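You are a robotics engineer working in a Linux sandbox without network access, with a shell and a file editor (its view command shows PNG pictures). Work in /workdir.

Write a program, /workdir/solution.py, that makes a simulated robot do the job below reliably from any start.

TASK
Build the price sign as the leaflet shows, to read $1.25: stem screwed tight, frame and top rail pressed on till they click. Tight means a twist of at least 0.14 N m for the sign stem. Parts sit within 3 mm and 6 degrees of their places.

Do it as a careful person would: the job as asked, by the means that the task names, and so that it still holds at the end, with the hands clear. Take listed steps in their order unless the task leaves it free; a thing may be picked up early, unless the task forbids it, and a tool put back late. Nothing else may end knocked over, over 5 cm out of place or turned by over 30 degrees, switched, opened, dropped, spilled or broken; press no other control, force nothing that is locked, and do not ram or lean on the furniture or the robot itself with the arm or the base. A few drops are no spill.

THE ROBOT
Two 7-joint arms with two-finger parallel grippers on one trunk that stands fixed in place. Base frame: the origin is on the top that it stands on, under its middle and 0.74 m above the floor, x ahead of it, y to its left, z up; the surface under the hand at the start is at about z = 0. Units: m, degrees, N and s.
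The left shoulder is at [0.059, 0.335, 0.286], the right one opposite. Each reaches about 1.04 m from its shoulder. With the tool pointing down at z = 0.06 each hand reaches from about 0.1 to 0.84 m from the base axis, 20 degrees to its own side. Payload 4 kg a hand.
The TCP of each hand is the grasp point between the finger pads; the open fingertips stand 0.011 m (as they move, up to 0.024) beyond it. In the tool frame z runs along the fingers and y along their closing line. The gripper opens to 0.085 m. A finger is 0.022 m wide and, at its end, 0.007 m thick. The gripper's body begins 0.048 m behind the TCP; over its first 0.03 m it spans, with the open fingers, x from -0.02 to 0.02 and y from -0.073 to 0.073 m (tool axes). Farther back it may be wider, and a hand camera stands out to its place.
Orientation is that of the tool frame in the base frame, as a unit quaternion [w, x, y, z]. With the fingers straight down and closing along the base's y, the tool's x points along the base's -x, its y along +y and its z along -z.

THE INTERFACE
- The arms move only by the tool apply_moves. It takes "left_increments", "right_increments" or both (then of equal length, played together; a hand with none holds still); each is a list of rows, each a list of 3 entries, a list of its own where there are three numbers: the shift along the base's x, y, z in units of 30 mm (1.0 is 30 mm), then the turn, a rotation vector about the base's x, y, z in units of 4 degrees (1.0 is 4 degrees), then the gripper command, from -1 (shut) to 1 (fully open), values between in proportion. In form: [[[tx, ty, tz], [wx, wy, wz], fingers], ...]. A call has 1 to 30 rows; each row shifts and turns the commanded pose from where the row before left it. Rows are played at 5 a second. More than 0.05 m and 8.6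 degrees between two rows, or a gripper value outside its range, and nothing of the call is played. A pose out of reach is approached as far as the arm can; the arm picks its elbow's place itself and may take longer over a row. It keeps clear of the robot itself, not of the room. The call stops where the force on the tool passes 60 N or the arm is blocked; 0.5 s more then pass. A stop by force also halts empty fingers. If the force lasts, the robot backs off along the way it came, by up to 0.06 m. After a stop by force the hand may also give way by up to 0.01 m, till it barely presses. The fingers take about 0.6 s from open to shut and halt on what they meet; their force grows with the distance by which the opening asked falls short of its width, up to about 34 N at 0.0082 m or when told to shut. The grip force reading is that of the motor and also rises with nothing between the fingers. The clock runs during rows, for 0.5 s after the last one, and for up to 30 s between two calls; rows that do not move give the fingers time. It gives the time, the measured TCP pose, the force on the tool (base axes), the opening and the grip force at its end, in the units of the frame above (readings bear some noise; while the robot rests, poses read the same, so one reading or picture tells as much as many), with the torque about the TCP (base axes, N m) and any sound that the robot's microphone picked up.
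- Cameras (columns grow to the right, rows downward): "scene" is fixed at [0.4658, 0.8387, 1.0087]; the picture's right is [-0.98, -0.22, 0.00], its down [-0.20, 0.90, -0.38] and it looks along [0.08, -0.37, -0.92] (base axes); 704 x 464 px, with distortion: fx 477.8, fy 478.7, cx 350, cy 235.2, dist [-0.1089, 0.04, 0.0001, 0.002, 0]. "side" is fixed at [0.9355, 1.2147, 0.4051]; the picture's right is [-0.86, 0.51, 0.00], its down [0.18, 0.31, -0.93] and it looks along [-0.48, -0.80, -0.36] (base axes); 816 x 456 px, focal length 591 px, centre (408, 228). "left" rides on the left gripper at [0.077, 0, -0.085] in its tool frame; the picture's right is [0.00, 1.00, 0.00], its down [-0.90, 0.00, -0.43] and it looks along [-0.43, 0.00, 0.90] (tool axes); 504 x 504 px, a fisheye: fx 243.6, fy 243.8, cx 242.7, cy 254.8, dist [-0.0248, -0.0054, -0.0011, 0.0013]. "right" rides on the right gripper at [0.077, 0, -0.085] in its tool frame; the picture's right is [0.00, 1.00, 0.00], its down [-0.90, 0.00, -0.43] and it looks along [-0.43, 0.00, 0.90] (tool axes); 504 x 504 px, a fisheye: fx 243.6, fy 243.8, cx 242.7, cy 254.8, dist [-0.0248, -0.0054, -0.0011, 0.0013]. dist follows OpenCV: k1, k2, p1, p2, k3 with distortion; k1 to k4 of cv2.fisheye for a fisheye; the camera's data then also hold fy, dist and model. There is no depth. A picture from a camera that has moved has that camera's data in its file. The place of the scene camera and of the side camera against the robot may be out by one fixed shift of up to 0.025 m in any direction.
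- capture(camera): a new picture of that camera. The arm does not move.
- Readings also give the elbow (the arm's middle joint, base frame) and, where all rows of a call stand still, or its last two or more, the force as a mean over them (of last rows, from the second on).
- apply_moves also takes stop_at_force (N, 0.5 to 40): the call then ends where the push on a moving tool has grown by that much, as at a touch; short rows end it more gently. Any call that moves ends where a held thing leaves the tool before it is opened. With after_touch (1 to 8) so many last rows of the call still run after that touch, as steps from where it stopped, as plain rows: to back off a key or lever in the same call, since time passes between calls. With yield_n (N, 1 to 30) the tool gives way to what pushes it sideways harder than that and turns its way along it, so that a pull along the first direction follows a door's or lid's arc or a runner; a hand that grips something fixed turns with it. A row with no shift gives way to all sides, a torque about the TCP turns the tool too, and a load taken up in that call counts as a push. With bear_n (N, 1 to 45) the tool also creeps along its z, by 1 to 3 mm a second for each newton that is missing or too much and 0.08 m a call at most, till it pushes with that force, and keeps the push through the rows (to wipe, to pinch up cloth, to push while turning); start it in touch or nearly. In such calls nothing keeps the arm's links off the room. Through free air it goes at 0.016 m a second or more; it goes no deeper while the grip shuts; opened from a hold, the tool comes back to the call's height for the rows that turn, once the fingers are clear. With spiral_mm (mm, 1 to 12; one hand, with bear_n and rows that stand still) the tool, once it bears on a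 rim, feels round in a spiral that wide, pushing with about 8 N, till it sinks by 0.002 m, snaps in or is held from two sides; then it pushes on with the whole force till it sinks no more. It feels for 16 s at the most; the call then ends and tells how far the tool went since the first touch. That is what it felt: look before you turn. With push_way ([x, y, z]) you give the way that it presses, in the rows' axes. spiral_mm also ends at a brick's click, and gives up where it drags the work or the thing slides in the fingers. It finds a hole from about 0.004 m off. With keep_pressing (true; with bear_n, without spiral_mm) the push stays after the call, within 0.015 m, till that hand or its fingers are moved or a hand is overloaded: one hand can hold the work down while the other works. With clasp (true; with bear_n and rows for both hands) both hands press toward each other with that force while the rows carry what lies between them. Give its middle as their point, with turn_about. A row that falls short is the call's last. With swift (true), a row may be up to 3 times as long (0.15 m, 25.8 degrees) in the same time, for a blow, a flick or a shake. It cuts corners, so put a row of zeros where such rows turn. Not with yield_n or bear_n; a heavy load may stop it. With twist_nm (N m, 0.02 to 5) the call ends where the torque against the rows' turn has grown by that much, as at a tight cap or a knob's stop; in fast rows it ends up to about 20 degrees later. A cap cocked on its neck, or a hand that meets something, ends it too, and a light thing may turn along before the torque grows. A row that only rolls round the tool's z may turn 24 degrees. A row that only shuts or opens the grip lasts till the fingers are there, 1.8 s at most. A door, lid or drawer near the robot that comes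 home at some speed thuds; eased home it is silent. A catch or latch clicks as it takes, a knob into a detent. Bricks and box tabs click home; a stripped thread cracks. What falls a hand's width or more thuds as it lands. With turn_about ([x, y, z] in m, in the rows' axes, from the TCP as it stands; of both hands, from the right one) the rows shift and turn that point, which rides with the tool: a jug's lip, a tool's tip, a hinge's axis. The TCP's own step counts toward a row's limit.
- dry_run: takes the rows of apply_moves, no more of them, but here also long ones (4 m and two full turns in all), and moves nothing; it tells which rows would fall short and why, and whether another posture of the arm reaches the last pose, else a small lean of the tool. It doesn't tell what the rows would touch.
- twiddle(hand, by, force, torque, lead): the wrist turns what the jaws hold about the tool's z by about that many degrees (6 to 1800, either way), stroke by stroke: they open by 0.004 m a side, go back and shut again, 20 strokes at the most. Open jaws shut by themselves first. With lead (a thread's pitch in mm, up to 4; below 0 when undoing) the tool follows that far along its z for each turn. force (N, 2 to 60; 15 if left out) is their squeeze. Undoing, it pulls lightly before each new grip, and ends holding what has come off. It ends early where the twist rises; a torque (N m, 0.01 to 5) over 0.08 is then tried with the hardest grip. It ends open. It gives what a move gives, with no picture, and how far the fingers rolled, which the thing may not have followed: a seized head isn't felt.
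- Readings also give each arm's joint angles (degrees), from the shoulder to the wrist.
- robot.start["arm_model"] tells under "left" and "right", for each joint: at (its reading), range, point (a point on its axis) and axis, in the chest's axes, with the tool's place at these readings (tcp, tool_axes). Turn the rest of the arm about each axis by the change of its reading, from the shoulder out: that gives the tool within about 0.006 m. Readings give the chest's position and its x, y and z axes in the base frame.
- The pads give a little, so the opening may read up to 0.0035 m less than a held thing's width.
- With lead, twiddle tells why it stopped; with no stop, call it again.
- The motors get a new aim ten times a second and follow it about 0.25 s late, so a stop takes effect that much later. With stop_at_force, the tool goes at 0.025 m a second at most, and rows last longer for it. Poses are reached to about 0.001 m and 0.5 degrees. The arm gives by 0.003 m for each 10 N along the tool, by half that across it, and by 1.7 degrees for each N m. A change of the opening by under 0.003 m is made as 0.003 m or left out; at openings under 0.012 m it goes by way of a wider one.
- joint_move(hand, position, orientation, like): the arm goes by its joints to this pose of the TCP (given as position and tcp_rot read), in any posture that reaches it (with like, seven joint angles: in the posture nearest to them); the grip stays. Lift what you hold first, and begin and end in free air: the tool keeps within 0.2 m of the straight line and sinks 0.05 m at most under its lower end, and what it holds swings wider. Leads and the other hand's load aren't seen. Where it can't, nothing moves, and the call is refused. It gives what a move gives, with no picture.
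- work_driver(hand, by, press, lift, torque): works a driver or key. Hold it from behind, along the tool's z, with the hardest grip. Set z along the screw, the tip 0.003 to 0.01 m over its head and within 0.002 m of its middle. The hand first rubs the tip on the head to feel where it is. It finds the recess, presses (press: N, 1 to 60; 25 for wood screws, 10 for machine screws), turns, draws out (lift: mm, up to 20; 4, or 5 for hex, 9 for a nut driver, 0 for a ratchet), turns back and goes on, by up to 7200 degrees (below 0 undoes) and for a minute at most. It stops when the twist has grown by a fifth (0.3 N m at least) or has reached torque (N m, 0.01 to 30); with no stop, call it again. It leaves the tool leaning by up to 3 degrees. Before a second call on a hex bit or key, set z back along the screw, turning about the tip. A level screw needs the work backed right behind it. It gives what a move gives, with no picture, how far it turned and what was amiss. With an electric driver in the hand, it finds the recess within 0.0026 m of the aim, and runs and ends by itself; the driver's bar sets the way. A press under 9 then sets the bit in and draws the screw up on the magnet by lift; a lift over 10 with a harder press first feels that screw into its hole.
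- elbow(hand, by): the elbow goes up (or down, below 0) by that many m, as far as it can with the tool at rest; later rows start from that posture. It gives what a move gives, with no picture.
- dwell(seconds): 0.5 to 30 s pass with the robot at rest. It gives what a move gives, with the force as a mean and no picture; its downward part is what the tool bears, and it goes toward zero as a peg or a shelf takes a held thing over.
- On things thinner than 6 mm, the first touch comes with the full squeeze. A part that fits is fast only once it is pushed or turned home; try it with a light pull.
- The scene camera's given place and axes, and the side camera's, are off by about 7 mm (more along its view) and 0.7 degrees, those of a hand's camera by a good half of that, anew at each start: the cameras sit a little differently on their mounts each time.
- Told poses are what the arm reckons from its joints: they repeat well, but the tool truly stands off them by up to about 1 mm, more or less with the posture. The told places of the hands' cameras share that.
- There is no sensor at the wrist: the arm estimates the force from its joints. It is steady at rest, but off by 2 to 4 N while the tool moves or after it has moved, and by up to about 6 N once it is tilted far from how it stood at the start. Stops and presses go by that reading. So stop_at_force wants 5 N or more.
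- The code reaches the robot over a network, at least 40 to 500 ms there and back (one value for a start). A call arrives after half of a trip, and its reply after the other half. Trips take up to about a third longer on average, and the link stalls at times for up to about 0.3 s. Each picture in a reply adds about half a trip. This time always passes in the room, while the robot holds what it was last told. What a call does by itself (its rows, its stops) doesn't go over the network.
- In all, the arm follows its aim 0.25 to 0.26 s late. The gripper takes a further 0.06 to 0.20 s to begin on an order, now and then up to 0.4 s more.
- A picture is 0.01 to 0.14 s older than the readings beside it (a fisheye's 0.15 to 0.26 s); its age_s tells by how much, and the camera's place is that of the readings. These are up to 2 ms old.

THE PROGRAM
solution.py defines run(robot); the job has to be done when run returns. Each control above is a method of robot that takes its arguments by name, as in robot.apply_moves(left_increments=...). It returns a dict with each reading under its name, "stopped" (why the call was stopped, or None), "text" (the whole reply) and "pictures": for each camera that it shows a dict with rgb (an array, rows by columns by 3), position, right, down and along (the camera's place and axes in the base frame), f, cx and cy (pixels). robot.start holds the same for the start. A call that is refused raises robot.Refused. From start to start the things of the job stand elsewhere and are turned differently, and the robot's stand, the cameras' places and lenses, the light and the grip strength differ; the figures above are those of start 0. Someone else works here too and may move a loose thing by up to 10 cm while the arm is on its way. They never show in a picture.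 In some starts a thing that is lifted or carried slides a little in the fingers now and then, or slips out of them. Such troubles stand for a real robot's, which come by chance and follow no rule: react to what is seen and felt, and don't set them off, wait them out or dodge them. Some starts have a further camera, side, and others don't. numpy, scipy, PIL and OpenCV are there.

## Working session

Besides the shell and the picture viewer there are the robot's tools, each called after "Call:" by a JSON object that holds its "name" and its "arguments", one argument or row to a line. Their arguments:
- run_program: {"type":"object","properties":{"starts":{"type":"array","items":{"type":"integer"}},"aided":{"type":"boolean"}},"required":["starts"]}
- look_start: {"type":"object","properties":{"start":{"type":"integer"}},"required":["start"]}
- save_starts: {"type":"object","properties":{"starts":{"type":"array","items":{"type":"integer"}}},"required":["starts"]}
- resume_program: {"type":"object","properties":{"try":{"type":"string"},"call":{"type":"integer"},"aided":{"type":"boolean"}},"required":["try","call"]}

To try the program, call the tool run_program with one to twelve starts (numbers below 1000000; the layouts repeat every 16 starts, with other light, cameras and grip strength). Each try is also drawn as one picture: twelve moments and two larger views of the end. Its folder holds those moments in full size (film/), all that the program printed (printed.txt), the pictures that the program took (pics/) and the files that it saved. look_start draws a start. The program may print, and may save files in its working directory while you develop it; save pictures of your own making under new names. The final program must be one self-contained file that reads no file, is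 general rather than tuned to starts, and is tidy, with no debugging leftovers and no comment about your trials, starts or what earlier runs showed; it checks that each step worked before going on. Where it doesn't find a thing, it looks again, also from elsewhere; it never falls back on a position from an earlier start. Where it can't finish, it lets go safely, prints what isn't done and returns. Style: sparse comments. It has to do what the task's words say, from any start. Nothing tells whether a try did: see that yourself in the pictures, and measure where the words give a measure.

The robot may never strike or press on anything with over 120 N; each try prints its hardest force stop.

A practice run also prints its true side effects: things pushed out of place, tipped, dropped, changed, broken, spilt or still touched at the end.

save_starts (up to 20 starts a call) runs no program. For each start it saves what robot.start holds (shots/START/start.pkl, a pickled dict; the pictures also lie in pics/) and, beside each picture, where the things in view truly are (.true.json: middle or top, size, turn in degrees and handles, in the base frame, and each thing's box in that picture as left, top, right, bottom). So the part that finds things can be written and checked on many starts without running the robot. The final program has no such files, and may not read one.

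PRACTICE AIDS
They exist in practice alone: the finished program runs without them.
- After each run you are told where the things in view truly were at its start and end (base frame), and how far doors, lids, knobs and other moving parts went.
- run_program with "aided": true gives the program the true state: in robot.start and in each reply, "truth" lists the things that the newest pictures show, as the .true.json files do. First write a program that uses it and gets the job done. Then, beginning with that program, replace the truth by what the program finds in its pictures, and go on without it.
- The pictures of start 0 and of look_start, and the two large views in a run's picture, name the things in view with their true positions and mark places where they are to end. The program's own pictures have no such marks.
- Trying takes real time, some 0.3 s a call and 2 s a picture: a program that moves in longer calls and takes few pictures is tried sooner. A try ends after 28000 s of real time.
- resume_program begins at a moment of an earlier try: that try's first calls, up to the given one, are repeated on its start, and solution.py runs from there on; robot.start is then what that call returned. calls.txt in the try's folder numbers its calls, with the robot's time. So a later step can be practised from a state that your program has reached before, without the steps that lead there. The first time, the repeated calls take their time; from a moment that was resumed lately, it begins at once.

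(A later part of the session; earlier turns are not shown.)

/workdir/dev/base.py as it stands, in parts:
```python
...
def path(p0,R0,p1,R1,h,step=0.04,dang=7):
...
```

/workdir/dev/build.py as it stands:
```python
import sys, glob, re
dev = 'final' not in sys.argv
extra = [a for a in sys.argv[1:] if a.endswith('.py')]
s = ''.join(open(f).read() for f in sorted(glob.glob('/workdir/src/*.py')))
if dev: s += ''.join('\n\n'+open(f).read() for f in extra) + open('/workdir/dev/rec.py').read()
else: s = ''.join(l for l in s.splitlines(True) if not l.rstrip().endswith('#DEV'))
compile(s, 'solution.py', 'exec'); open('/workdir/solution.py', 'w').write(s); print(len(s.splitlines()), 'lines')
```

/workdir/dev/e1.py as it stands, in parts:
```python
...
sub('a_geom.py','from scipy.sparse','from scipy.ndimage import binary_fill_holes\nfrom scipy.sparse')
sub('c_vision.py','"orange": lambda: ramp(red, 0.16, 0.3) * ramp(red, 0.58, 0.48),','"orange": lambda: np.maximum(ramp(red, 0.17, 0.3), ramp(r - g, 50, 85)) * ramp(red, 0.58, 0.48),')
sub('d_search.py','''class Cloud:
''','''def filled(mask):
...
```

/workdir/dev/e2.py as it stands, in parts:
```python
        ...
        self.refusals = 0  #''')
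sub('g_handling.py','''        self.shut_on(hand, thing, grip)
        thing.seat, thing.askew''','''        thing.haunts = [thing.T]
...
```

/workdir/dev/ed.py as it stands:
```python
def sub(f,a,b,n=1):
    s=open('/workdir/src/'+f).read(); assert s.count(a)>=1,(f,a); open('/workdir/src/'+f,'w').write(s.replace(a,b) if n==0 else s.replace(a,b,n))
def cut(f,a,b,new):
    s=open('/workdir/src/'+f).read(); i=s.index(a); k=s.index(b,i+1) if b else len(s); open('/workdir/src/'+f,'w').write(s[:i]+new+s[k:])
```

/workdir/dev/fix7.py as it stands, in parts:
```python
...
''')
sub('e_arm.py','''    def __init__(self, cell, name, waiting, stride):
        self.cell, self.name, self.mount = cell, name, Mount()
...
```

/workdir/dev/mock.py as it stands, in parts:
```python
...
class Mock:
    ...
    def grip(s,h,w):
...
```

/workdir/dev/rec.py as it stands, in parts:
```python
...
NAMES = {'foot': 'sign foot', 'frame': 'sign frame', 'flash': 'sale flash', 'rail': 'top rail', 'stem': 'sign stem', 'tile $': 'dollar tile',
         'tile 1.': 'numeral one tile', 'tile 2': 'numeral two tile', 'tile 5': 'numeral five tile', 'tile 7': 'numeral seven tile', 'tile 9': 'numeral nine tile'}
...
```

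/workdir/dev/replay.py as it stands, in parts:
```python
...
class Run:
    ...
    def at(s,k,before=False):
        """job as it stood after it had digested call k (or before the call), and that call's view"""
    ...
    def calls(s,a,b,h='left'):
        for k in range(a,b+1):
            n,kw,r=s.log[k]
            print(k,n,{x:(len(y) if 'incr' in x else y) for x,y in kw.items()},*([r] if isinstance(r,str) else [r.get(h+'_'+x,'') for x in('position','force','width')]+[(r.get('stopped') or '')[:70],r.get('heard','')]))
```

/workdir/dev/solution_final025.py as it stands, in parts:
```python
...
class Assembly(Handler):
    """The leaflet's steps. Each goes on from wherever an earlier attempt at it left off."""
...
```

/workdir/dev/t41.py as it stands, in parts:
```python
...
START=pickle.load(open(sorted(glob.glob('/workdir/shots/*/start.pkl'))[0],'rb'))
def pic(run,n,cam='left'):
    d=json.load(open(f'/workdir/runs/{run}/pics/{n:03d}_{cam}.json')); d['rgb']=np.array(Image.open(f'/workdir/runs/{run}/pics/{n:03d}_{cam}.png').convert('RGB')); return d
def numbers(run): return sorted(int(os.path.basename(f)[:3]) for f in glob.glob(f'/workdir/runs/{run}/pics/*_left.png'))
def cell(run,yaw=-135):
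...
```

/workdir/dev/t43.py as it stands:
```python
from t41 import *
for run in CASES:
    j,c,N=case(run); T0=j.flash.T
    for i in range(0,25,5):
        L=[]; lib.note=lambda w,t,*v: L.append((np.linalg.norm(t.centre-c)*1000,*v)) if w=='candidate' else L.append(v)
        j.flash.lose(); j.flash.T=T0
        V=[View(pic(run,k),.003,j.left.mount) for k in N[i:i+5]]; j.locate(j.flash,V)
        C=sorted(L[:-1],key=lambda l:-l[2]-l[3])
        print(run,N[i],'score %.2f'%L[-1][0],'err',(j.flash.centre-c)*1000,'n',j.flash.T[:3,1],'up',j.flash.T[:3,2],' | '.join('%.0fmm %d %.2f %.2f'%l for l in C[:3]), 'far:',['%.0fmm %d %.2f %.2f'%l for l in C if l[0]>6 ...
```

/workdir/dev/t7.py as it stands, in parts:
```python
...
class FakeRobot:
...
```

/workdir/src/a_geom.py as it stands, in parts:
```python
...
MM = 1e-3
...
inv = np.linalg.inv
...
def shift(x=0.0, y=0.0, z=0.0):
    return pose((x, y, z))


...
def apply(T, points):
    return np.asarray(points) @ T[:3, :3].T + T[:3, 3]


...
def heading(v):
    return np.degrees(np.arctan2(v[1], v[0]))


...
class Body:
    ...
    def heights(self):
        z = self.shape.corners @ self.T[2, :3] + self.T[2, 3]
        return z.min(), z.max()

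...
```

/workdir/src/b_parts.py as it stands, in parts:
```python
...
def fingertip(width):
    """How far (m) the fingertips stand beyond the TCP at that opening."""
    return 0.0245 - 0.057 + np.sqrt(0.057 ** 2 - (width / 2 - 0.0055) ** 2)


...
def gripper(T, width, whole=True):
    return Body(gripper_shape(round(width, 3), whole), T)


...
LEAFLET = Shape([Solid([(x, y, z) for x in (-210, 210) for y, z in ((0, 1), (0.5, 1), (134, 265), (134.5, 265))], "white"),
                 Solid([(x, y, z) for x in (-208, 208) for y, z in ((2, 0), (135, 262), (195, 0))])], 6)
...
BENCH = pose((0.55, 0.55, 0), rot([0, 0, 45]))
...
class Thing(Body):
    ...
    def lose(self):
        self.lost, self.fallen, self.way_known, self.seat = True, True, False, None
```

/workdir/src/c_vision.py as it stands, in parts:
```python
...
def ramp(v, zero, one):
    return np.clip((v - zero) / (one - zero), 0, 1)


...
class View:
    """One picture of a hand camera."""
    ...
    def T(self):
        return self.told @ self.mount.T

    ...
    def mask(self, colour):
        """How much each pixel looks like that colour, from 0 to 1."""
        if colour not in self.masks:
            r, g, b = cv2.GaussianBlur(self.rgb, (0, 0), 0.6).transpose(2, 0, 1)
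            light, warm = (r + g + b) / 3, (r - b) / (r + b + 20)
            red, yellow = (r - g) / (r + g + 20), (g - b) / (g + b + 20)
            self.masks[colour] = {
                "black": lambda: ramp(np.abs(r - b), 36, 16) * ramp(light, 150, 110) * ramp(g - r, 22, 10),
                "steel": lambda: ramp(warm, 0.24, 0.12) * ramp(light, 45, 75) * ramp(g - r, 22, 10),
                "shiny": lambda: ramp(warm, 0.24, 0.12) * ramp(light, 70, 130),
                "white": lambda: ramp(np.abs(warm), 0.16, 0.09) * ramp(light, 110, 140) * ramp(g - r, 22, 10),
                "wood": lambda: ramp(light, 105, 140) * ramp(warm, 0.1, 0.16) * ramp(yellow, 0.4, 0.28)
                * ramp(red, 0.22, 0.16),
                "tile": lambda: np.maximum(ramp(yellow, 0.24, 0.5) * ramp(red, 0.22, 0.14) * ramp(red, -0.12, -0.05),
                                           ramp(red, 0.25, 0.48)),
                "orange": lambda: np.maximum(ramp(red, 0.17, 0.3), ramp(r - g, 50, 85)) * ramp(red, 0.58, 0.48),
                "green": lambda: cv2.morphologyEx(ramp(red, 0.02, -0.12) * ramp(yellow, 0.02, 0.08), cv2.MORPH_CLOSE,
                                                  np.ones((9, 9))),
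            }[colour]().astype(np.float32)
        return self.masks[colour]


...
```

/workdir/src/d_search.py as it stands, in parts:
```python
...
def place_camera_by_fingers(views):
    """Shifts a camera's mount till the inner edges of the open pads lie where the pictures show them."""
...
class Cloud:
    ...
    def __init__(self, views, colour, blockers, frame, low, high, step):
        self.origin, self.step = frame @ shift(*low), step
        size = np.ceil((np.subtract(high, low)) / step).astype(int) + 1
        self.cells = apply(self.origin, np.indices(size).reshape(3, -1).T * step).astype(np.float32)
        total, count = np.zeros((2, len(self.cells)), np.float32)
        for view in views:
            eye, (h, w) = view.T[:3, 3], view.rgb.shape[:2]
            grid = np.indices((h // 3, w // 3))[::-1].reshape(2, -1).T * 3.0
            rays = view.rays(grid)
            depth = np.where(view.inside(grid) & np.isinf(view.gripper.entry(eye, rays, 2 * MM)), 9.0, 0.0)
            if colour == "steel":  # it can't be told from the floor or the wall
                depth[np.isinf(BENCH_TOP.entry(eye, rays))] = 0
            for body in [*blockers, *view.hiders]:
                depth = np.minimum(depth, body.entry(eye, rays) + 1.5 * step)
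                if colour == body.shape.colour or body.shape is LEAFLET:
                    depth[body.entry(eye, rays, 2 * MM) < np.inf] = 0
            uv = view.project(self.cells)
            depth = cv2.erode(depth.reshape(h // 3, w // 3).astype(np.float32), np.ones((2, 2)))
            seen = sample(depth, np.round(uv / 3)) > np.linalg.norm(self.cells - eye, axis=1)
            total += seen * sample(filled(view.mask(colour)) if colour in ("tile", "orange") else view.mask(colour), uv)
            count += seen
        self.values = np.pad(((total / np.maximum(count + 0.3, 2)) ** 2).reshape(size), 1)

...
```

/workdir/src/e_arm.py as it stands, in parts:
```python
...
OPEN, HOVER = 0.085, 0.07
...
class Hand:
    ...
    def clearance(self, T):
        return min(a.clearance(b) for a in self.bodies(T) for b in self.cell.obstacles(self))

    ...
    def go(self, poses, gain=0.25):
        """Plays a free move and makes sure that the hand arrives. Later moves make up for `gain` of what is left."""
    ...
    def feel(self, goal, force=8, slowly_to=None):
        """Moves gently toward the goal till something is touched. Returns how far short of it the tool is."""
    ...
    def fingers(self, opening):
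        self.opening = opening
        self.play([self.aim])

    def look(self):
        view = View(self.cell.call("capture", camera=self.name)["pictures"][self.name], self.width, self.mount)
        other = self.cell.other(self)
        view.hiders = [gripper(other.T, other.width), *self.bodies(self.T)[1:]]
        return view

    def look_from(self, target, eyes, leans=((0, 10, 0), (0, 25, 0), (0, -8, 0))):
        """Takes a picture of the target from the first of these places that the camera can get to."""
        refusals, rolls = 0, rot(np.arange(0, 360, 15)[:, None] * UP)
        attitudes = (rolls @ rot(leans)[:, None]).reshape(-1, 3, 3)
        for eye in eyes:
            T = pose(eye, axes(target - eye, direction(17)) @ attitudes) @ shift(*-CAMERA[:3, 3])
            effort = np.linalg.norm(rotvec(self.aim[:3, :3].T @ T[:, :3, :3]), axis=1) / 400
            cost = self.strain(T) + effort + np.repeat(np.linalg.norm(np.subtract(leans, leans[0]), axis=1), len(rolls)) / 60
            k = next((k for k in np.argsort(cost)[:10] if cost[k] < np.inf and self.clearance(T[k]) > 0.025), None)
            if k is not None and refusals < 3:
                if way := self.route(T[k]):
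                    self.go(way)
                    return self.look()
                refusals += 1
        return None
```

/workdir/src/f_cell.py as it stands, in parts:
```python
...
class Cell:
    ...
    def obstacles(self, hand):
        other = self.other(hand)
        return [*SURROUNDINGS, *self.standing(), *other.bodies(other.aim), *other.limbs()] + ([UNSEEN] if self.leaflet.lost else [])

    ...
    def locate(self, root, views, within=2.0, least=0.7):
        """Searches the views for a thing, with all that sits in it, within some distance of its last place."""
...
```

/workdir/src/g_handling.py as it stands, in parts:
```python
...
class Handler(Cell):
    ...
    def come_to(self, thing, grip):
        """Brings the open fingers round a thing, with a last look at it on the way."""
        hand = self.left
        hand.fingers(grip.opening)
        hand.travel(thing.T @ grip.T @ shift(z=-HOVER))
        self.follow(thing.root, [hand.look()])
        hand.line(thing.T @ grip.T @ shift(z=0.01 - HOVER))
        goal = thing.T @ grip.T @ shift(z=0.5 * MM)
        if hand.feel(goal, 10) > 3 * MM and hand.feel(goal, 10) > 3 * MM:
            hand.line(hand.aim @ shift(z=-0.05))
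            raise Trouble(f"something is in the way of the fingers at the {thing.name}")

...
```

```bash
cd /workdir/dev; cat t41.py t7.py lib.py | head -120; cat rec.py; cat t45.py t46.py
```

```text
"""offline look at unrecorded runs"""
from lib import *
import lib
from PIL import Image
from t7 import FakeRobot
START=pickle.load(open(sorted(glob.glob('/workdir/shots/*/start.pkl'))[0],'rb'))
def pic(run,n,cam='left'):
    d=json.load(open(f'/workdir/runs/{run}/pics/{n:03d}_{cam}.json')); d['rgb']=np.array(Image.open(f'/workdir/runs/{run}/pics/{n:03d}_{cam}.png').convert('RGB')); return d
def numbers(run): return sorted(int(os.path.basename(f)[:3]) for f in glob.glob(f'/workdir/runs/{run}/pics/*_left.png'))
def cell(run,yaw=-135):
    f=f'/tmp/cell_{run}.pkl'; j=Assembly(FakeRobot(START))
    if not os.path.exists(f):
        n=lib.note; lib.note=lambda *a:None
        j.study([View(pic(run,k),.085,j.left.mount) for k in numbers(run)[1:6]]); lib.note=n
        pickle.dump(([t.T for t in j.things],j.left.mount.T,j.left.mount.gain),open(f,'wb'))
    Ts,j.left.mount.T,j.left.mount.gain=pickle.load(open(f,'rb')); j.surveys=1
    for t,T in zip(j.things,Ts): t.T,t.lost=T,False
    j.stem.set_in(j.foot,STEM_HOME); j.frame.set_in(j.foot,inv(j.foot.T)@pose(j.foot.T[:3,3])@turn(z=yaw)@FRAME_HOME); j.rail.set_in(j.frame,RAIL_HOME)
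    return j
def tiles_in(j,places):
    for p,h in zip(places,TILE_HOMES): min(j.tiles,key=lambda t:np.linalg.norm(t.centre[:2]-p)).set_in(j.frame,h)
CASES={'026_start113':([(.399,.307),(.498,.294),(.441,.251),(.415,.406)],(.749,.676,.013),460),
       '026_start112':([(.444,.249),(.544,.247),(.492,.198),(.449,.349)],(.745,.639,.044),355)}
def case(run):
    P,c,n=CASES[run]; j=cell(run); tiles_in(j,P); j.flash.lose(); return j,np.array(c),[k for k in numbers(run) if k>=n]
if __name__=='__main__':
    rows=[]
    for run in CASES:
        j,c,N=case(run); V=[View(pic(run,k),.003,j.left.mount) for k in N[:5]]
        rows.append(np.hstack([zoomv(v,c,26,(320,280),g=1) for v in V]))
        rows.append(np.hstack([zoomv(v,c,26,(320,280),g=1,img=np.dstack([v.mask('orange')*255]*3)) for v in V]))
        print(run,N[:5],j.left.mount.gain); j.locate(j.flash,V); print(j.flash.centre*1000,c*1000)
    cv2.imwrite('/tmp/a.png',np.vstack(rows))
from lib import *
RUNS={int(d.split('start')[-1]):os.path.basename(d) for d in glob.glob('/workdir/runs/01[34]_start*')}
class FakeRobot:
    def __init__(s,start): s.start=start
NAMES={'foot':'sign foot','frame':'sign frame','flash':'sale flash','rail':'top rail','stem':'sign stem'}
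def err(t,TT):
    n=NAMES.get(t.name,t.name)
    if t.shape is TILE: n=min((k for k in TT if 'tile' in k),key=lambda k:np.linalg.norm(t.centre-TT[k]['centre']))
    if n not in TT: return '?'
    d=(t.centre-TT[n]['centre'])*1000
    return '%s(%.1f %.1f %.0f y%.1f)'%('LOST' if t.lost else '',*d,wrap(heading(t.T[:3,2 if t.shape is STEM else 0])-TT[n]['yaw']))
def loadcell(s):
    log=loadlog(RUNS[s]); c=Cell(FakeRobot(log[0][2])); V=logviews(log,mount=c.left.mount)
    Ts,c.left.mount.T=pickle.load(open(f'/workdir/dev/st{s}.pkl','rb'))
    for t,T in zip(c.things,Ts): t.T=T; t.lost=False
    TT=truth_of(s)
    for v in V: TT={**v.truth,**TT}
    return c,V,TT
def truerail(TT):
    t=TT['top rail']; return pose(t['centre'],rot([0,0,t['yaw']])@rot([t['tilt'],0,0]))@shift(z=-.011)
import sys, glob, pickle, json, os, time
sys.path.insert(0,'/workdir/dev')
for _f in sorted(glob.glob('/workdir/src/*.py')): exec(compile(open(_f).read(),_f,'exec'))
from mont import montage
def note(what,thing,*v): print('  ',what,thing.name,*['%.2f'%x if isinstance(x,float) else x for x in v])
np.set_printoptions(linewidth=200,precision=2,suppress=True)
def gam(im,g): return (255*(np.clip(im,0,255)/255.)**g).astype(np.uint8)
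def zoomv(view,target,fov,size=(700,500),g=0.7,bodies=(),blockers=(),wire=False,up=None,img=None):
    eye=view.T[:3,3]; a=unit(np.array(target)-eye)
    up=view.T[:3,1] if up is None and abs(a[2])>0.97 else (UP if up is None else up)
    r=unit(np.cross(a,up)); d=np.cross(a,r)
    f=size[0]/2/np.tan(np.radians(fov/2)); u,v=np.meshgrid(np.arange(size[0])-size[0]/2,np.arange(size[1])-size[1]/2)
    m=view.project(eye+a+u[...,None]/f*r+v[...,None]/f*d).astype(np.float32)
    im=gam(cv2.remap(view.rgb if img is None else img,m[...,0],m[...,1],cv2.INTER_CUBIC),g)[...,::-1].copy()
    def px(P): q=P-eye; return np.c_[q@r,q@d]/(q@a)[:,None]*f+np.array(size)/2
    for b in bodies:
        if wire:
            s=b.shape; P=apply(b.T,s.points); far=np.linalg.norm(P-eye,axis=1)
            k=((s.side_a*s.side_b).sum(1)<0.85)&(b.entry(eye,unit(P-eye),-0.15*MM)>far-1.2*MM)
            for p in px(P[k]): cv2.circle(im,(int(p[0]*16),int(p[1]*16)),8,(255,255,0),-1,cv2.LINE_AA,4)
        pts,col,uv,n=outline(b,view,[*bodies,*blockers])
        if len(pts)==0: continue
        off,cl=find_edges(view,col,uv,n,2)
        for p,o,c in zip(px(apply(b.T,pts)),off,cl):
            cv2.circle(im,(int(p[0]*16),int(p[1]*16)),10,(0,255,0) if abs(o)<0.6 and c>.25 else ((255,0,255) if c<=.25 else (0,0,255)),-1,cv2.LINE_AA,4)
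    return im
def orthov(view,T,xr,yr,s=5,g=0.6,grid=10):
    xs=np.arange(xr[0],xr[1],1/s); ys=np.arange(yr[1],yr[0],-1/s); u,v=np.meshgrid(xs,ys)
    m=view.project(apply(T,np.stack([u,v,0*u],-1)*MM)).astype(np.float32)
    im=gam(cv2.remap(view.rgb,m[...,0],m[...,1],cv2.INTER_CUBIC),g)[...,::-1].copy()
    for x in range(int(np.ceil(xr[0]/grid))*grid,int(xr[1]),grid):
        for y in range(int(np.ceil(yr[0]/grid))*grid,int(yr[1]),grid):
            cv2.circle(im,(int((x-xr[0])*s),int((yr[1]-y)*s)),1,(255,255,0),-1)
        cv2.putText(im,str(x),(int((x-xr[0])*s)-8,im.shape[0]-3),0,0.35,(255,0,255),1)
    for y in range(int(np.ceil(yr[0]/grid))*grid,int(yr[1]),grid):
        cv2.putText(im,str(y),(0,int((yr[1]-y)*s)+4),0,0.35,(255,0,255),1)
    return im
def truth_of(s):
    T={}
    for f in glob.glob(f'/workdir/shots/{s}/pics/*.true.json'):
        for t in json.load(open(f))['things']: T[t['name']]=t
    return T
def stand(t,z): return pose([*t['centre'][:2],z],rot([0,0,t['yaw']]))
def loadviews(run,cam='left',mount=None):
    m=mount or Mount()
    return [View(s['pic'],s['rd'][cam+'_width'],m) for s in pickle.load(open(f'/workdir/runs/{run}/shots.pkl','rb')) if s['cam']==cam]
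def fitdims(build,P,bodyviews,frees,blockers=(),others=(),views=None,iters=5,reaches=(4,3,2,2,2,2,2,2),sig=2.):
    """GN on shape parameters; correspondences follow the perturbed shape by nearest sample"""
    from scipy.spatial import cKDTree
    keys=list(P); P0=dict(P)
    for it in range(iters):
        sh=build(P)
        for b,_ in bodyviews: b.shape=sh
        for b,vs in bodyviews: 
            fr=[f for f in frees if f.owners[0] is b]
            if fr: fit([b],vs,fr,blockers,(reaches[it],))
        shp=[build({**P,k:P[k]+0.05}) for k in keys]
        rows=[];res=[];W=[]
        for b,vs in bodyviews:
            for v in vs:
                pts,col,uv,n=outline(b,v,blockers)
                if len(pts)<4: continue
                off,cl=find_edges(v,col,uv,n,reaches[it])
                idx=cKDTree(sh.points).query(pts)[1]; J=[]
                for s2 in shp:
                    d,j=cKDTree(s2.points).query(pts,k=4); al=np.abs((s2.along[j]*sh.along[idx][:,None]).sum(2))>0.98
                    j=j[np.arange(len(j)),al.argmax(1)]; D=s2.points[j]-pts; D-=sh.along[idx]*(D*sh.along[idx]).sum(1)[:,None]


def wrap(a):
    return (a + 180) % 360 - 180




NAMES = {'foot': 'sign foot', 'frame': 'sign frame', 'flash': 'sale flash', 'rail': 'top rail', 'stem': 'sign stem', 'tile $': 'dollar tile',
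         'tile 1.': 'numeral one tile', 'tile 2': 'numeral two tile', 'tile 5': 'numeral five tile', 'tile 7': 'numeral seven tile', 'tile 9': 'numeral nine tile'}
LOG, TRUTH, STATES = [], {}, {}
def note(what, thing, *values):
    t = TRUTH.get(NAMES.get(thing.name, thing.name)); e = ''
    if t and what not in ('candidate', 'twiddle', 'twist', 'aim', 'felt', 'spiralled', 'press', 'touch', 'grip', 'hold'):
        e = ' ERR %.1f %.1f %.1f y%.1f' % (*(thing.centre - t['centre']) * 1000, (heading(thing.T[:3, 2 if thing.shape is STEM else 0]) - t['yaw'] + 90) % 180 - 90)
    line = '#%d %s %s: %s%s' % (len(LOG) - 1, what, thing.name, ' '.join('%.2f' % v if isinstance(v, float) else str(v) for v in values), e)
    open('notes.txt', 'a').write(line + '\n')

_run, _init = run, Cell.__init__
def _remember(self, robot):
    global JOB
    JOB = self; _init(self, robot)
Cell.__init__ = _remember
def snapshot():
    ix = lambda t: JOB.things.index(t) if t else None
    return dict(things=[{**{k: v for k, v in vars(t).items() if k not in ('shape', 'kind', 'seat', 'missed')}, 'seat': ix(t.seat)} for t in JOB.things],
                hands=[dict(mount=h.mount.T, gain=h.mount.gain, aim=h.aim, opening=h.opening, tare=h.tare, sure=h.sure, hold=h.hold, load=ix(h.load), grip=vars(h.grip) if h.grip else None) for h in JOB.hands],
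                job={k: (v.copy() if isinstance(v, (set, list)) else v) for k, v in vars(JOB).items() if k in ('surveys', 'clicked')})
def restore(job, s):
    for t, d in zip(job.things, s['things']):
        vars(t).update(d); t.seat = None if d['seat'] is None else job.things[d['seat']]
    for h, d in zip(job.hands, s['hands']):
        h.mount.T, h.mount.gain, h.aim, h.opening, h.tare, h.hold = d['mount'], d['gain'], d['aim'], d['opening'], d['tare'], d['hold']
        h.sure = d.get('sure', True); h.load = None if d['load'] is None else job.things[d['load']]; h.grip = Grip(**d['grip']) if d['grip'] else None
    vars(job).update(s['job'])
def run(robot):
    import pickle, traceback, time
    def slim(r):
        if 'truth' in r and r['pictures']: TRUTH.clear(); TRUTH.update({t['name']: t for t in r['truth']})
        return {**r, "pictures": {c: {k: v for k, v in p.items() if k != "rgb"} for c, p in r["pictures"].items()}}
    class Proxy:
        start, Refused = robot.start, robot.Refused
        def __getattr__(self, name):
            def f(**kw):
                STATES[len(LOG) - 1] = snapshot()
                try:
                    r = getattr(robot, name)(**kw)
                except robot.Refused as e:
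                    LOG.append((name, kw, str(e))); raise
                LOG.append((name, kw, slim(r))); return r
            return f
    LOG.append(("start", {}, slim(robot.start)))
    t0 = time.time()
    try:
        _run(Proxy())
    except Exception:
        print(traceback.format_exc()[-900:])
    finally:
        STATES[len(LOG) - 1] = snapshot()
        pickle.dump(LOG, open("log.pkl", "wb")); pickle.dump(STATES, open("states.pkl", "wb"))
        print("REAL %.0f s, CPU %.0f s, SIM %.0f s" % (time.time() - t0, time.process_time(), JOB.reply['t']))
from replay import *
R=Run('027_start311'); R.calls(604,610); R.calls(684,689)
for k in (608,644,663,687,715):
    j,_=R.at(k,True); print(k,'tool z',j.left.T[:3,2],'y',j.left.T[:3,1],'in flash',(inv(j.flash.T)@j.left.T)[:3,3]*1000,(inv(j.flash.T)@j.left.T)[:3,2],'lowest',gripper(j.left.T,j.left.width).heights[0]*1000,'flash n',j.flash.T[:3,1],np.array(j.flash.heights)*1000)
for run,k in (('027_start314',657),('027_start315',483),('027_start315',472),('027_start311',543)):
    j,v=Run(run).at(k); t=next(t for t in j.tiles if t.label=='$'); P=apply(t.T,np.array([(x,-2,z) for x in (-13,-8,8,13) for z in (8,12,58,60)])*MM)
    r,g,b=sample(v.rgb,v.project(P)).T; print(run,np.median([r,g,b],1),'red',np.quantile((r-g)/(r+g+20),[.1,.5,.9]),'yellow',np.quantile((g-b)/(g+b+20),[.1,.5,.9]))
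R=Run('027_start315'); K=[k for k in range(16) if R.log[k][0]=='capture']; j=R.at(64)[0]; print(j.leaflet.lost, apply(inv(BENCH),j.leaflet.T[:3,3]),heading(j.leaflet.T[:3,0]))
a=[];b=[]
for k in K:
    v=R.at(k)[1]; v.mount=j.left.mount
    a.append(zoomv(v,j.leaflet.centre,85,(380,300),g=1,bodies=[j.leaflet])); b.append(zoomv(v,j.leaflet.centre,85,(380,300),g=1,img=np.dstack([v.mask('white')*255]*3)))
cv2.imwrite('/tmp/a.png',np.vstack([np.hstack(a),np.hstack(b)]))
from replay import *
for run in ('027_start310','027_start312','027_start314','027_start315'):
    R=Run(run)
    for k,(n,kw,r) in enumerate(R.log):
        if isinstance(r,dict) and 'left the tool' in (r.get('stopped') or ''):
            print(run,k,[round(R.log[i][2]['left_width']*1000,1) for i in range(k-1,k+4)],[R.log[i][0][:5] for i in range(k-1,k+4)], R.at(k,True)[0].left.load and R.at(k,True)[0].left.load.name)
```

```bash
cd /workdir; grep -h "TROUBLE" runs/027_*/notes.txt | sed 's/^#[0-9]* TROUBLE foot: //; s/ ERR.*//' | sort | uniq -c | sort -rn; grep -B3 "fingers missed" runs/027_*/notes.txt | grep -v candidate | cut -c6-170
```

```text
      9 the left arm was stopped on its way (practice drop)
      9 the flash is not where it was seen
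      8 the flash slipped out of the fingers
      7 the tile 1. slipped out of the fingers
      6 the tile 5 slipped out of the fingers
      6 the frame slipped out of the fingers
      6 the fingers missed the flash
      5 the tile 2 slipped out of the fingers
      5 the tile $ slipped out of the fingers
      5 the stem slipped out of the fingers
      5 the rail slipped out of the fingers
      2 the stem can't be looked at
      2 the left arm was stopped on its way (stopped in row 3 (left hand): the held thing left the tool; the commanded pose is now the measured one)
      2 the left arm was stopped on its way (stopped in row 1 (left hand): the held thing left the tool; the commanded pose is now the measured one)
      2 the fingers missed the rail
      1 the stem does not go in
      1 the foot is not where it was seen
      1 something is in the way of the fingers at the frame
027_start305/notes.txt-#284 read rail: rail 0.80 0.75 0.11 ERR 0.4 0.9 0.0 y-0.3
027_start305/notes.txt-#287 follow rail: 1.00 -0.69 0.00 0.27 0.00 0.03 0.00 ERR -0.2 0.4 0.0 y-0.3
027_start305/notes.txt-#290 grip rail: 0.00 -0.39 0.50 0.83 0.05 -0.22 -0.03
027_start305/notes.txt:#292 TROUBLE foot: the fingers missed the rail ERR 0.8 0.3 0.0 y-30.7

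027_start309/notes.txt-#457 located flash: 1.34 ERR 0.6 0.7 1.3 y-0.4
027_start309/notes.txt-#460 follow flash: 0.77 0.10 0.02 -0.08 -0.75 0.13 0.57 ERR 0.4 0.7 0.8 y-0.6
027_start309/notes.txt-#463 grip flash: 0.00 1.62 -0.01 0.49 -0.01 -0.15 -0.04
027_start309/notes.txt:#466 TROUBLE foot: the fingers missed the flash ERR 0.4 0.2 0.0 y47.6

027_start310/notes.txt-#320 read rail: rail 0.76 0.73 0.13 ERR 0.3 1.6 0.0 y-0.2
027_start310/notes.txt-#323 follow rail: 1.00 -0.41 0.00 0.33 -0.00 0.01 0.00 ERR -0.2 1.5 0.0 y-0.2
027_start310/notes.txt-#326 grip rail: 0.00 -0.42 0.19 1.43 -0.16 0.04 0.02
027_start310/notes.txt:#328 TROUBLE foot: the fingers missed the rail ERR 0.5 0.6 0.0 y35.8

027_start311/notes.txt-#601 located flash: 1.42 ERR 0.0 0.1 -0.7 y0.3
027_start311/notes.txt-#604 follow flash: 0.72 -0.47 -1.71 0.80 -0.97 -0.14 0.13 ERR -0.7 0.4 0.5 y0.4
027_start311/notes.txt-#608 grip flash: 0.00 0.16 1.25 -1.90 0.07 -0.71 0.11
027_start311/notes.txt:#610 TROUBLE foot: the fingers missed the flash ERR -0.5 0.3 0.0 y22.3

027_start311/notes.txt-#637 located flash: 1.44 ERR 0.1 0.6 -0.4 y-0.4
027_start311/notes.txt-#640 follow flash: 0.76 -0.46 -1.60 0.62 -1.11 -0.16 0.02 ERR -0.6 0.8 0.6 y-0.3
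027_start311/notes.txt-#644 grip flash: 0.00 0.94 -0.60 -1.19 -0.04 -0.41 -0.15
027_start311/notes.txt:#646 TROUBLE foot: the fingers missed the flash ERR -0.3 0.2 0.0 y21.3

027_start311/notes.txt-#681 located flash: 1.55 ERR -0.3 -0.0 -0.5 y-0.1
027_start311/notes.txt-#684 follow flash: 0.92 -0.59 0.00 0.10 -0.00 -0.07 0.00 ERR -0.5 -0.6 -0.5 y0.0
027_start311/notes.txt-#687 grip flash: 0.00 2.57 0.88 -11.17 -0.25 0.68 0.19
027_start311/notes.txt:#689 TROUBLE foot: the fingers missed the flash ERR -0.3 0.2 0.0 y21.3

027_start314/notes.txt-#710 located flash: 0.74 ERR -203.2 -86.3 87.3 y-4.8
027_start314/notes.txt-#713 follow flash: 1.00 0.00 -0.00 0.00 0.00 0.00 0.00 ERR -203.2 -86.3 87.3 y-4.8
027_start314/notes.txt-#716 grip flash: 16.10 1.00 -0.35 0.47 -0.13 -0.05 -0.23
027_start314/notes.txt:#718 TROUBLE foot: the fingers missed the flash ERR -0.1 0.2 0.0 y34.1

027_start314/notes.txt-#738 located flash: 1.06 ERR -207.0 -88.2 94.5 y11.0
027_start314/notes.txt-#741 follow flash: 1.00 0.00 -0.00 0.00 0.00 0.00 0.00 ERR -207.0 -88.2 94.5 y11.0
027_start314/notes.txt-#744 grip flash: 16.10 2.17 -0.03 0.10 0.43 0.05 0.35
027_start314/notes.txt:#746 TROUBLE foot: the fingers missed the flash ERR -0.1 -0.0 0.0 y34.1
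```

```bash
cd /workdir/dev; cat > t47.py <<'E'
from replay import *
for run,k,name in (('027_start305',290,'rail'),('027_start310',326,'rail'),('027_start309',463,'flash'),('027_start311',608,'flash')):
    R=Run(run); R.calls(k-3,k+2); j,_=R.at(k,True); t=getattr(j,name); D=inv(t.T)@j.left.T
    print(run,'tool z',j.left.T[:3,2],'y',j.left.T[:3,1],'in thing',D[:3,3]*1000,D[:3,2],D[:3,1],'lowest open',gripper(j.left.T,j.left.width).heights[0]*1000,'shut',gripper(j.left.T,0.016).heights[0]*1000,'n',t.T[:3,1],t.T[:3,2],np.array(t.heights)*1000,t.askew)
    for kk in range(k-4,k+30):
        r=R.log[kk][2]
        for x in (r.get('truth') or []) if isinstance(r,dict) and r['pictures'] else []:
            if x['name']==NAMES[name]: print('   ',kk,np.array(x['centre'])*1000,x['yaw'],x.get('tilt'))
E
OMP_NUM_THREADS=1 python t47.py
```

```text
287 capture {'camera': 'left'}     
288 apply_moves {'left_increments': 2} [0.5853, 0.7054, 0.0947] [2.2, -1.0, 1.2] 0.0401  
289 apply_moves {'left_increments': 15, 'stop_at_force': 10} [0.5857, 0.705, 0.0338] [0.9, -0.6, 1.6] 0.0401  
290 apply_moves {'left_increments': 1} [0.5857, 0.7048, 0.0336] [1.2, -0.5, 1.5] 0.0  
291 apply_moves {'left_increments': 1} [0.5857, 0.7048, 0.0335] [1.2, -0.6, 1.3] 0.0401  
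292 apply_moves {'left_increments': 7} [0.5853, 0.7051, 0.1043] [1.5, 0.5, -0.9] 0.0401  
027_start305 tool z [-0. -0. -1.] y [ 0.42 -0.91 -0.  ] in thing [-0.39 25.6  11.5 ] [-0. -1. -0.] [ 0. -0.  1.] lowest open 9.31634560956612 shut 9.098381092645079 n [-0.  0.  1.] [ 0.42 -0.91  0.  ] [ 0. 16.] False
    287 [586. 705.   8.] 25.0 90
    294 [566. 621.   8.] 25.0 90
    296 [566. 621.   8.] 25.0 90
    299 [566. 621.   8.] 25.0 90
    310 [618. 431. 237.] 45.0 0
    311 [618. 431. 237.] 45.0 0
    314 [619. 429. 209.] 45.0 0
    315 [619. 429. 209.] 45.0 0
323 capture {'camera': 'left'}     
324 apply_moves {'left_increments': 2} [0.6216, 0.7264, 0.0947] [-1.0, 0.2, 0.7] 0.0401  
325 apply_moves {'left_increments': 15, 'stop_at_force': 10} [0.6216, 0.727, 0.033] [-0.4, -1.1, 1.1] 0.0401  
326 apply_moves {'left_increments': 1} [0.6217, 0.727, 0.033] [-0.4, -1.3, 1.0] 0.0  
327 apply_moves {'left_increments': 1} [0.6217, 0.7269, 0.0339] [-0.8, -1.0, 0.6] 0.0401  
328 apply_moves {'left_increments': 7} [0.6219, 0.7266, 0.1041] [0.2, 0.0, -0.6] 0.0401  
027_start310 tool z [ 0. -0. -1.] y [ 0.85 -0.53  0.  ] in thing [ -0.42 -25.    10.81] [ 0.  1. -0.] [-0. -0. -1.] lowest open 8.735698538568808 shut 8.5028494184883 n [ 0. -0. -1.] [-0.85  0.53 -0.  ] [-0. 16.] False
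    323 [622. 726.   8.] -122.0 90
    330 [704. 769.   8.] -123.0 90
    332 [704. 769.   8.] -123.0 90
    335 [704. 769.   8.] -123.0 90
    348 [607. 647.   8.] -105.0 90
    350 [607. 647.   8.] -105.0 90
    353 [607. 647.   8.] -105.0 90
460 capture {'camera': 'left'}     
461 apply_moves {'left_increments': 2} [0.6218, 0.5521, 0.0953] [1.7, 2.9, -0.3] 0.0361  
462 apply_moves {'left_increments': 15, 'stop_at_force': 10} [0.6461, 0.5249, 0.0469] [1.7, 1.9, -0.3] 0.0361  
463 apply_moves {'left_increments': 1} [0.646, 0.5251, 0.0469] [1.7, 2.0, -0.3] 0.0  
464 apply_moves {'left_increments': 1} [0.646, 0.525, 0.0469] [1.7, 1.8, -0.3] 0.0361  
465 apply_moves {'left_increments': 7} [0.6169, 0.5585, 0.1027] [1.4, 2.0, -1.1] 0.0361  
027_start309 tool z [ 0.42 -0.46 -0.78] y [0.81 0.58 0.09] in thing [  0.01 -22.14  -6.86] [-0.    0.71  0.71] [-1.  0. -0.] lowest open 20.422041552656776 shut 19.52187038407703 n [ 0.    0.15 -0.99] [ 0.58 -0.8  -0.12] [12.19 26.77] True
    460 [671. 493.  19.] -144.0 97
    468 [676. 487.  18.] -149.0 117
    470 [676. 487.  18.] -149.0 117
    472 [676. 487.  18.] -149.0 117
    474 [676. 487.  18.] -149.0 117
    479 [676. 487.  18.] -149.0 117
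    481 [676. 487.  18.] -149.0 117
    483 [676. 487.  18.] -149.0 117
    485 [676. 487.  18.] -149.0 117
    487 [676. 487.  18.] -149.0 117
    490 [676. 487.  18.] -149.0 117
605 apply_moves {'left_increments': 2} [0.5968, 0.5702, 0.0865] [-0.7, 1.8, 1.0] 0.0358  
606 apply_moves {'left_increments': 15, 'stop_at_force': 10} [0.5692, 0.5853, 0.036] [1.9, -1.7, 0.8] 0.0358  
607 apply_moves {'left_increments': 1} [0.569, 0.5851, 0.0365] [-0.9, -0.8, -1.6] 0.0358  
608 apply_moves {'left_increments': 1} [0.5689, 0.5848, 0.0366] [-1.0, -1.0, -1.4] 0.0  
609 apply_moves {'left_increments': 1} [0.5689, 0.5846, 0.0365] [-1.9, -1.3, -1.3] 0.0358  
610 apply_moves {'left_increments': 7} [0.6025, 0.5664, 0.0955] [0.0, 1.5, -0.8] 0.0358  
027_start311 tool z [-0.48  0.26 -0.84] y [-0.71 -0.67  0.19] in thing [ -1.25 -26.76  -2.16] [0.   0.86 0.51] [-1.  0.  0.] lowest open 9.127794206683681 shut 7.392338610699226 n [-0.15 -0.13 -0.98] [-0.69  0.73  0.01] [ 0.98 20.29] True
    604 [540. 610.  10.] -137.0 90
    613 [540. 610.  10.] -136.0 90
    616 [540. 610.  10.] -136.0 90
    618 [540. 610.  10.] -136.0 90
    620 [540. 610.  10.] -136.0 90
    625 [540. 610.  10.] -136.0 90
    629 [540. 610.  10.] -136.0 90
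    633 [540. 610.  10.] -136.0 90
    635 [540. 610.  10.] -136.0 90
    637 [540. 610.  10.] -136.0 90
```

```bash
cd /workdir/dev; cat > fix9.py <<'E'
from ed import *
sub('d_search.py','''                if colour == body.shape.colour or body.shape is LEAFLET:
''','''                if colour == body.shape.colour or {colour, body.shape.colour} == {"tile", "orange"} or body.shape is LEAFLET:
''')
sub('c_vision.py','''ramp(r - g, 50, 85)) * ramp(red, 0.58, 0.48),''','''ramp(r - g, 50, 85)) * ramp(red, 0.58, 0.48)
                * ramp(yellow, 0.12, 0.24),''')
sub('e_arm.py','''                    self.go(way)
                    return self.look()
''','''                    self.go(way)
                    if not (self.load or self.opening) and all(
                            gripper(self.T, OPEN).clearance(o) > 0.015 for o in self.cell.obstacles(self)):
                        self.fingers(OPEN)  # shut fingers hide the middle of the picture
                    return self.look()
''')
sub('g_handling.py','''        goal = thing.T @ grip.T @ shift(z=0.5 * MM)
        if hand.feel(goal, 10) > 3 * MM and hand.feel(goal, 10) > 3 * MM:
''','''        # the fingers sink as they close, and must not land on top of a flat thing
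        deeper = 0.6 * (fingertip(grip.width) - fingertip(grip.opening)) * (thing.heights[1] < 6 * MM)
        goal = thing.T @ grip.T @ shift(z=0.5 * MM + deeper)
        if all(hand.feel(goal, 10) > 3 * MM + deeper for _ in range(2)):
''')
E
python fix9.py; export OMP_NUM_THREADS=1
cat > t48.py <<'E'
from replay import *
for run,ks in (('027_start314',(649,657)),('027_start315',(472,483)),('027_start311',(535,543))):
    R=Run(run); K=[k for k in range(ks[0]-12,ks[1]+1) if R.log[k][0]=='capture'][-5:]
    j,_=R.at(ks[1],True); V=[R.at(k)[1] for k in K]
    for v in V: v.mount=j.left.mount
    c=next(np.array(t['centre']) for kk in range(ks[0],ks[1]+140) for t in R.log[kk][2].get('truth',[]) if t['name']=='sale flash' and R.log[kk][0]=='capture')
    L=[]; lib.note=lambda w,t,*v: L.append((np.linalg.norm(t.centre-c)*1000,*v)) if w=='candidate' else L.append(v)
    j.flash.lose(); j.locate(j.flash,V,least=.45); C=sorted(L[:-1],key=lambda l:-l[2]-l[3])
    print(run,K,'score %.2f'%L[-1][0],'err',(j.flash.centre-c)*1000,' | '.join('%.0fmm %d %.2f %.2f'%l for l in C[:3]), 'far:',['%.0fmm %d %.2f %.2f'%l for l in C if l[0]>60][:1])
E
(python t48.py > /tmp/t48.txt 2>&1 &); python t43.py; cat /tmp/t48.txt
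```

```text
026_start113 460 score 1.43 err [0.3  0.28 1.84] n [ 0.15 -0.22 -0.96] up [-0.56  0.78 -0.27] 2mm 1 0.69 0.89 | 2mm 1 0.67 0.89 | 2mm 1 0.63 0.89 far: []
026_start113 471 score 1.47 err [0.89 0.31 1.24] n [ 0.13 -0.22 -0.97] up [-0.56  0.79 -0.25] 2mm 1 0.70 0.91 | 2mm 1 0.65 0.91 | 5mm 1 0.66 0.56 far: []
026_start113 485 score 1.48 err [ 0.25  0.28 -1.82] n [-0.15  0.22  0.96] up [-0.56  0.79 -0.27] 1mm 1 0.68 0.90 | 1mm 1 0.64 0.89 | 8mm 1 0.63 0.56 far: []
026_start113 495 score 1.43 err [0.45 0.51 1.48] n [ 0.13 -0.22 -0.97] up [-0.56  0.79 -0.25] 2mm 1 0.68 0.88 | 2mm 1 0.66 0.88 | 4mm 1 0.65 0.56 far: []
026_start113 509 score 1.46 err [-0.13  0.24  2.18] n [ 0.14 -0.22 -0.97] up [-0.56  0.78 -0.26] 2mm 1 0.69 0.91 | 2mm 1 0.67 0.90 | 17mm 1 0.67 0.55 far: []
026_start112 355 score 1.26 err [ 0.08 -0.04 -0.34] n [ 0.78 -0.63  0.  ] up [-0.    0.01  1.  ] 0mm 1 0.46 0.86 | 1mm 1 0.46 0.83 | 4mm 1 0.45 0.72 far: []
026_start112 366 score 1.21 err [-0.12  0.15 -0.42] n [ 0.76 -0.65 -0.  ] up [0.03 0.02 1.  ] 0mm 1 0.44 0.83 | 2mm 1 0.43 0.68 | 5mm 1 0.42 0.68 far: []
026_start112 380 score 0.90 err [ 2.74 -2.34  5.18] n [ 0.76 -0.62  0.19] up [0.25 0.55 0.8 ] 6mm 1 0.68 0.29 | 4mm 1 0.72 0.24 | 4mm 1 0.70 0.26 far: []
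026_start112 392 score 1.07 err [ 0.32 -0.24 -1.06] n [-0.78  0.63  0.02] up [ 0.01 -0.02  1.  ] 1mm 1 0.39 0.82 | 1mm 1 0.41 0.74 | 8mm 1 0.41 0.70 far: []
026_start112 404 score 0.90 err [ 2.02 -0.45  9.78] n [-0.77  0.63 -0.12] up [ 0.04 -0.13 -0.99] 4mm 1 0.64 0.35 | 10mm 1 0.64 0.32 | 5mm 1 0.62 0.32 far: []
027_start314 [649, 651, 653, 655, 657] score 0.83 err [ 0.93 -0.32 -1.42] 2mm 1 0.37 0.52 | 2mm 1 0.35 0.54 | 2mm 1 0.38 0.41 far: []
027_start315 [472, 474, 476, 478, 483] score 0.50 err [-0.59 -0.    0.03] 1mm 1 0.12 0.44 | 12mm 1 0.20 0.32 | 22mm 1 0.20 0.30 far: ['322mm 1 0.00 0.00']
027_start311 [535, 537, 539, 541, 543] score 0.80 err [-2.78  2.41 -8.5 ] 32mm 1 0.58 0.30 | 39mm 1 0.55 0.33 | 40mm 1 0.55 0.32 far: ['224mm 1 0.00 0.04']
```

```bash
cd /workdir/dev; export OMP_NUM_THREADS=1; cat > t49.py <<'E'
from t41 import *
import re
mode=sys.argv[1]
_mask=View.mask
def mask(self,colour):
    if colour!='white' or mode=='old': return _mask(self,colour)
    if colour not in self.masks:
        r, g, b = cv2.GaussianBlur(self.rgb, (0, 0), 0.6).transpose(2, 0, 1)
        light, warm = (r + g + b) / 3, (r - b) / (r + b + 20)
        self.masks[colour]=(ramp(np.abs(warm), 0.19, 0.12) * ramp(light, 110, 140) * ramp(g - r, 22, 10)).astype(np.float32)
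    return self.masks[colour]
View.mask=mask
for d in sorted(glob.glob('/workdir/runs/02[4567]_start*')):
    run=os.path.basename(d); j=Assembly(FakeRobot(START)); L=[]; lib.note=lambda w,t,*v: L.append(v)
    V=[View(pic(run,k),.085,j.left.mount) for k in numbers(run)[1:6]]; place_camera_by_fingers(V)
    j.locate(j.leaflet,V); print(run,'%.2f'%L[-1][0],np.round(apply(inv(BENCH),j.leaflet.T[:3,3])*1000)[:2],'%.1f'%heading(j.leaflet.T[:3,0]),flush=True)
E
(python t49.py old > /tmp/old.txt 2>&1 &); time python t49.py new > /tmp/new.txt 2>&1; sleep 5; paste /tmp/old.txt /tmp/new.txt
```

```text
024_start32 0.97 [  48. -238.] -133.8	024_start32 1.05 [  48. -238.] -133.8
024_start33 1.04 [ -65. -241.] -134.0	024_start33 1.13 [ -65. -241.] -134.0
024_start34 0.96 [ -59. -246.] -134.5	024_start34 1.08 [ -58. -246.] -134.5
024_start35 1.33 [ -24. -249.] -134.7	024_start35 1.34 [ -24. -249.] -134.7
024_start40 1.14 [ -65. -216.] -141.8	024_start40 1.17 [ -65. -216.] -141.8
024_start42 0.94 [ -25. -209.] -135.2	024_start42 1.04 [ -25. -209.] -135.2
024_start43 0.70 [  17. -244.] -135.1	024_start43 0.82 [  17. -244.] -135.1
024_start46 1.08 [-120. -232.] -135.0	024_start46 1.10 [-120. -232.] -135.0
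024_start47 1.13 [  65. -241.] -136.6	024_start47 1.13 [  65. -241.] -136.6
024_start54 1.13 [  49. -243.] -139.5	024_start54 1.14 [  49. -243.] -139.5
025_start100 0.88 [-123. -247.] -132.7	025_start100 1.00 [-123. -247.] -132.7
025_start101 1.18 [ -39. -243.] -135.2	025_start101 1.18 [ -39. -243.] -135.2
025_start102 1.10 [  47. -237.] -139.5	025_start102 1.11 [  47. -237.] -139.5
025_start103 1.05 [ -76. -250.] -135.3	025_start103 1.08 [ -76. -250.] -135.3
025_start104 1.05 [ -64. -215.] -141.6	025_start104 1.06 [ -64. -215.] -141.6
025_start105 1.10 [ -26. -253.] -134.9	025_start105 1.13 [ -26. -253.] -134.9
025_start106 1.03 [ -28. -207.] -135.5	025_start106 1.16 [ -28. -207.] -135.5
025_start107 1.04 [  20. -239.] -134.5	025_start107 1.06 [  20. -239.] -134.5
025_start108 0.95 [  -6. -217.] -134.6	025_start108 1.06 [  -6. -217.] -134.6
025_start109 1.08 [  -0. -237.] -138.3	025_start109 1.14 [  -0. -237.] -138.3
026_start110 1.25 [-122. -234.] -135.1	026_start110 1.28 [-122. -234.] -135.1
026_start111 1.01 [  61. -240.] -136.9	026_start111 1.12 [  62. -240.] -136.9
026_start112 0.88 [  51. -237.] -133.5	026_start112 0.99 [  51. -237.] -133.5
026_start113 1.19 [ -65. -239.] -134.1	026_start113 1.20 [ -65. -239.] -134.1
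026_start114 0.88 [ -57. -245.] -135.0	026_start114 1.02 [ -57. -245.] -135.0
026_start115 1.12 [ -20. -251.] -134.5	026_start115 1.17 [ -20. -251.] -134.5
026_start216 0.92 [ -66. -218.] -141.4	026_start216 1.03 [ -65. -217.] -141.4
026_start217 1.00 [ -28. -250.] -134.8	026_start217 1.03 [ -28. -250.] -134.8
026_start218 0.87 [ -25. -209.] -135.1	026_start218 1.00 [ -25. -209.] -135.1
026_start219 1.02 [  19. -241.] -134.6	026_start219 1.06 [  19. -241.] -134.6
026_start220 0.93 [  -1. -215.] -134.0	026_start220 1.08 [  -1. -215.] -134.0
026_start221 1.07 [  -1. -239.] -138.3	026_start221 1.13 [  -1. -239.] -138.3
027_start304 1.01 [  48. -236.] -133.2	027_start304 1.09 [  48. -236.] -133.2
027_start305 1.11 [ -68. -240.] -134.3	027_start305 1.23 [ -68. -240.] -134.3
027_start306 0.86 [ -59. -246.] -134.7	027_start306 0.98 [ -59. -246.] -134.7
027_start307 1.24 [ -20. -251.] -134.4	027_start307 1.26 [ -20. -251.] -134.4
027_start308 1.07 [-119. -246.] -133.0	027_start308 1.18 [-119. -246.] -133.0
027_start309 1.19 [ -38. -243.] -134.9	027_start309 1.22 [ -37. -243.] -134.9
027_start310 1.16 [  48. -240.] -139.5	027_start310 1.22 [  48. -240.] -139.5
027_start311 0.82 [ -70. -251.] -134.7	027_start311 0.99 [ -71. -252.] -134.6
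027_start312 1.15 [ -64. -216.] -141.9	027_start312 1.20 [ -64. -216.] -141.9
027_start313 1.01 [ -26. -249.] -135.3	027_start313 1.12 [ -27. -249.] -135.3
027_start314 0.94 [ -26. -206.] -134.7	027_start314 1.03 [ -26. -206.] -134.7
027_start315 0.45 [-778.    0.] -135.0	027_start315 0.98 [  18. -242.] -134.8
real	1m22.264s
user	1m16.828s
sys	0m3.926s
```

```bash
cd /workdir/dev; python - <<'E'
from ed import *
sub('c_vision.py','ramp(np.abs(warm), 0.16, 0.09)','ramp(np.abs(warm), 0.19, 0.12)')
E
cd ..; python dev/build.py final
```

```text
1934 lines
```

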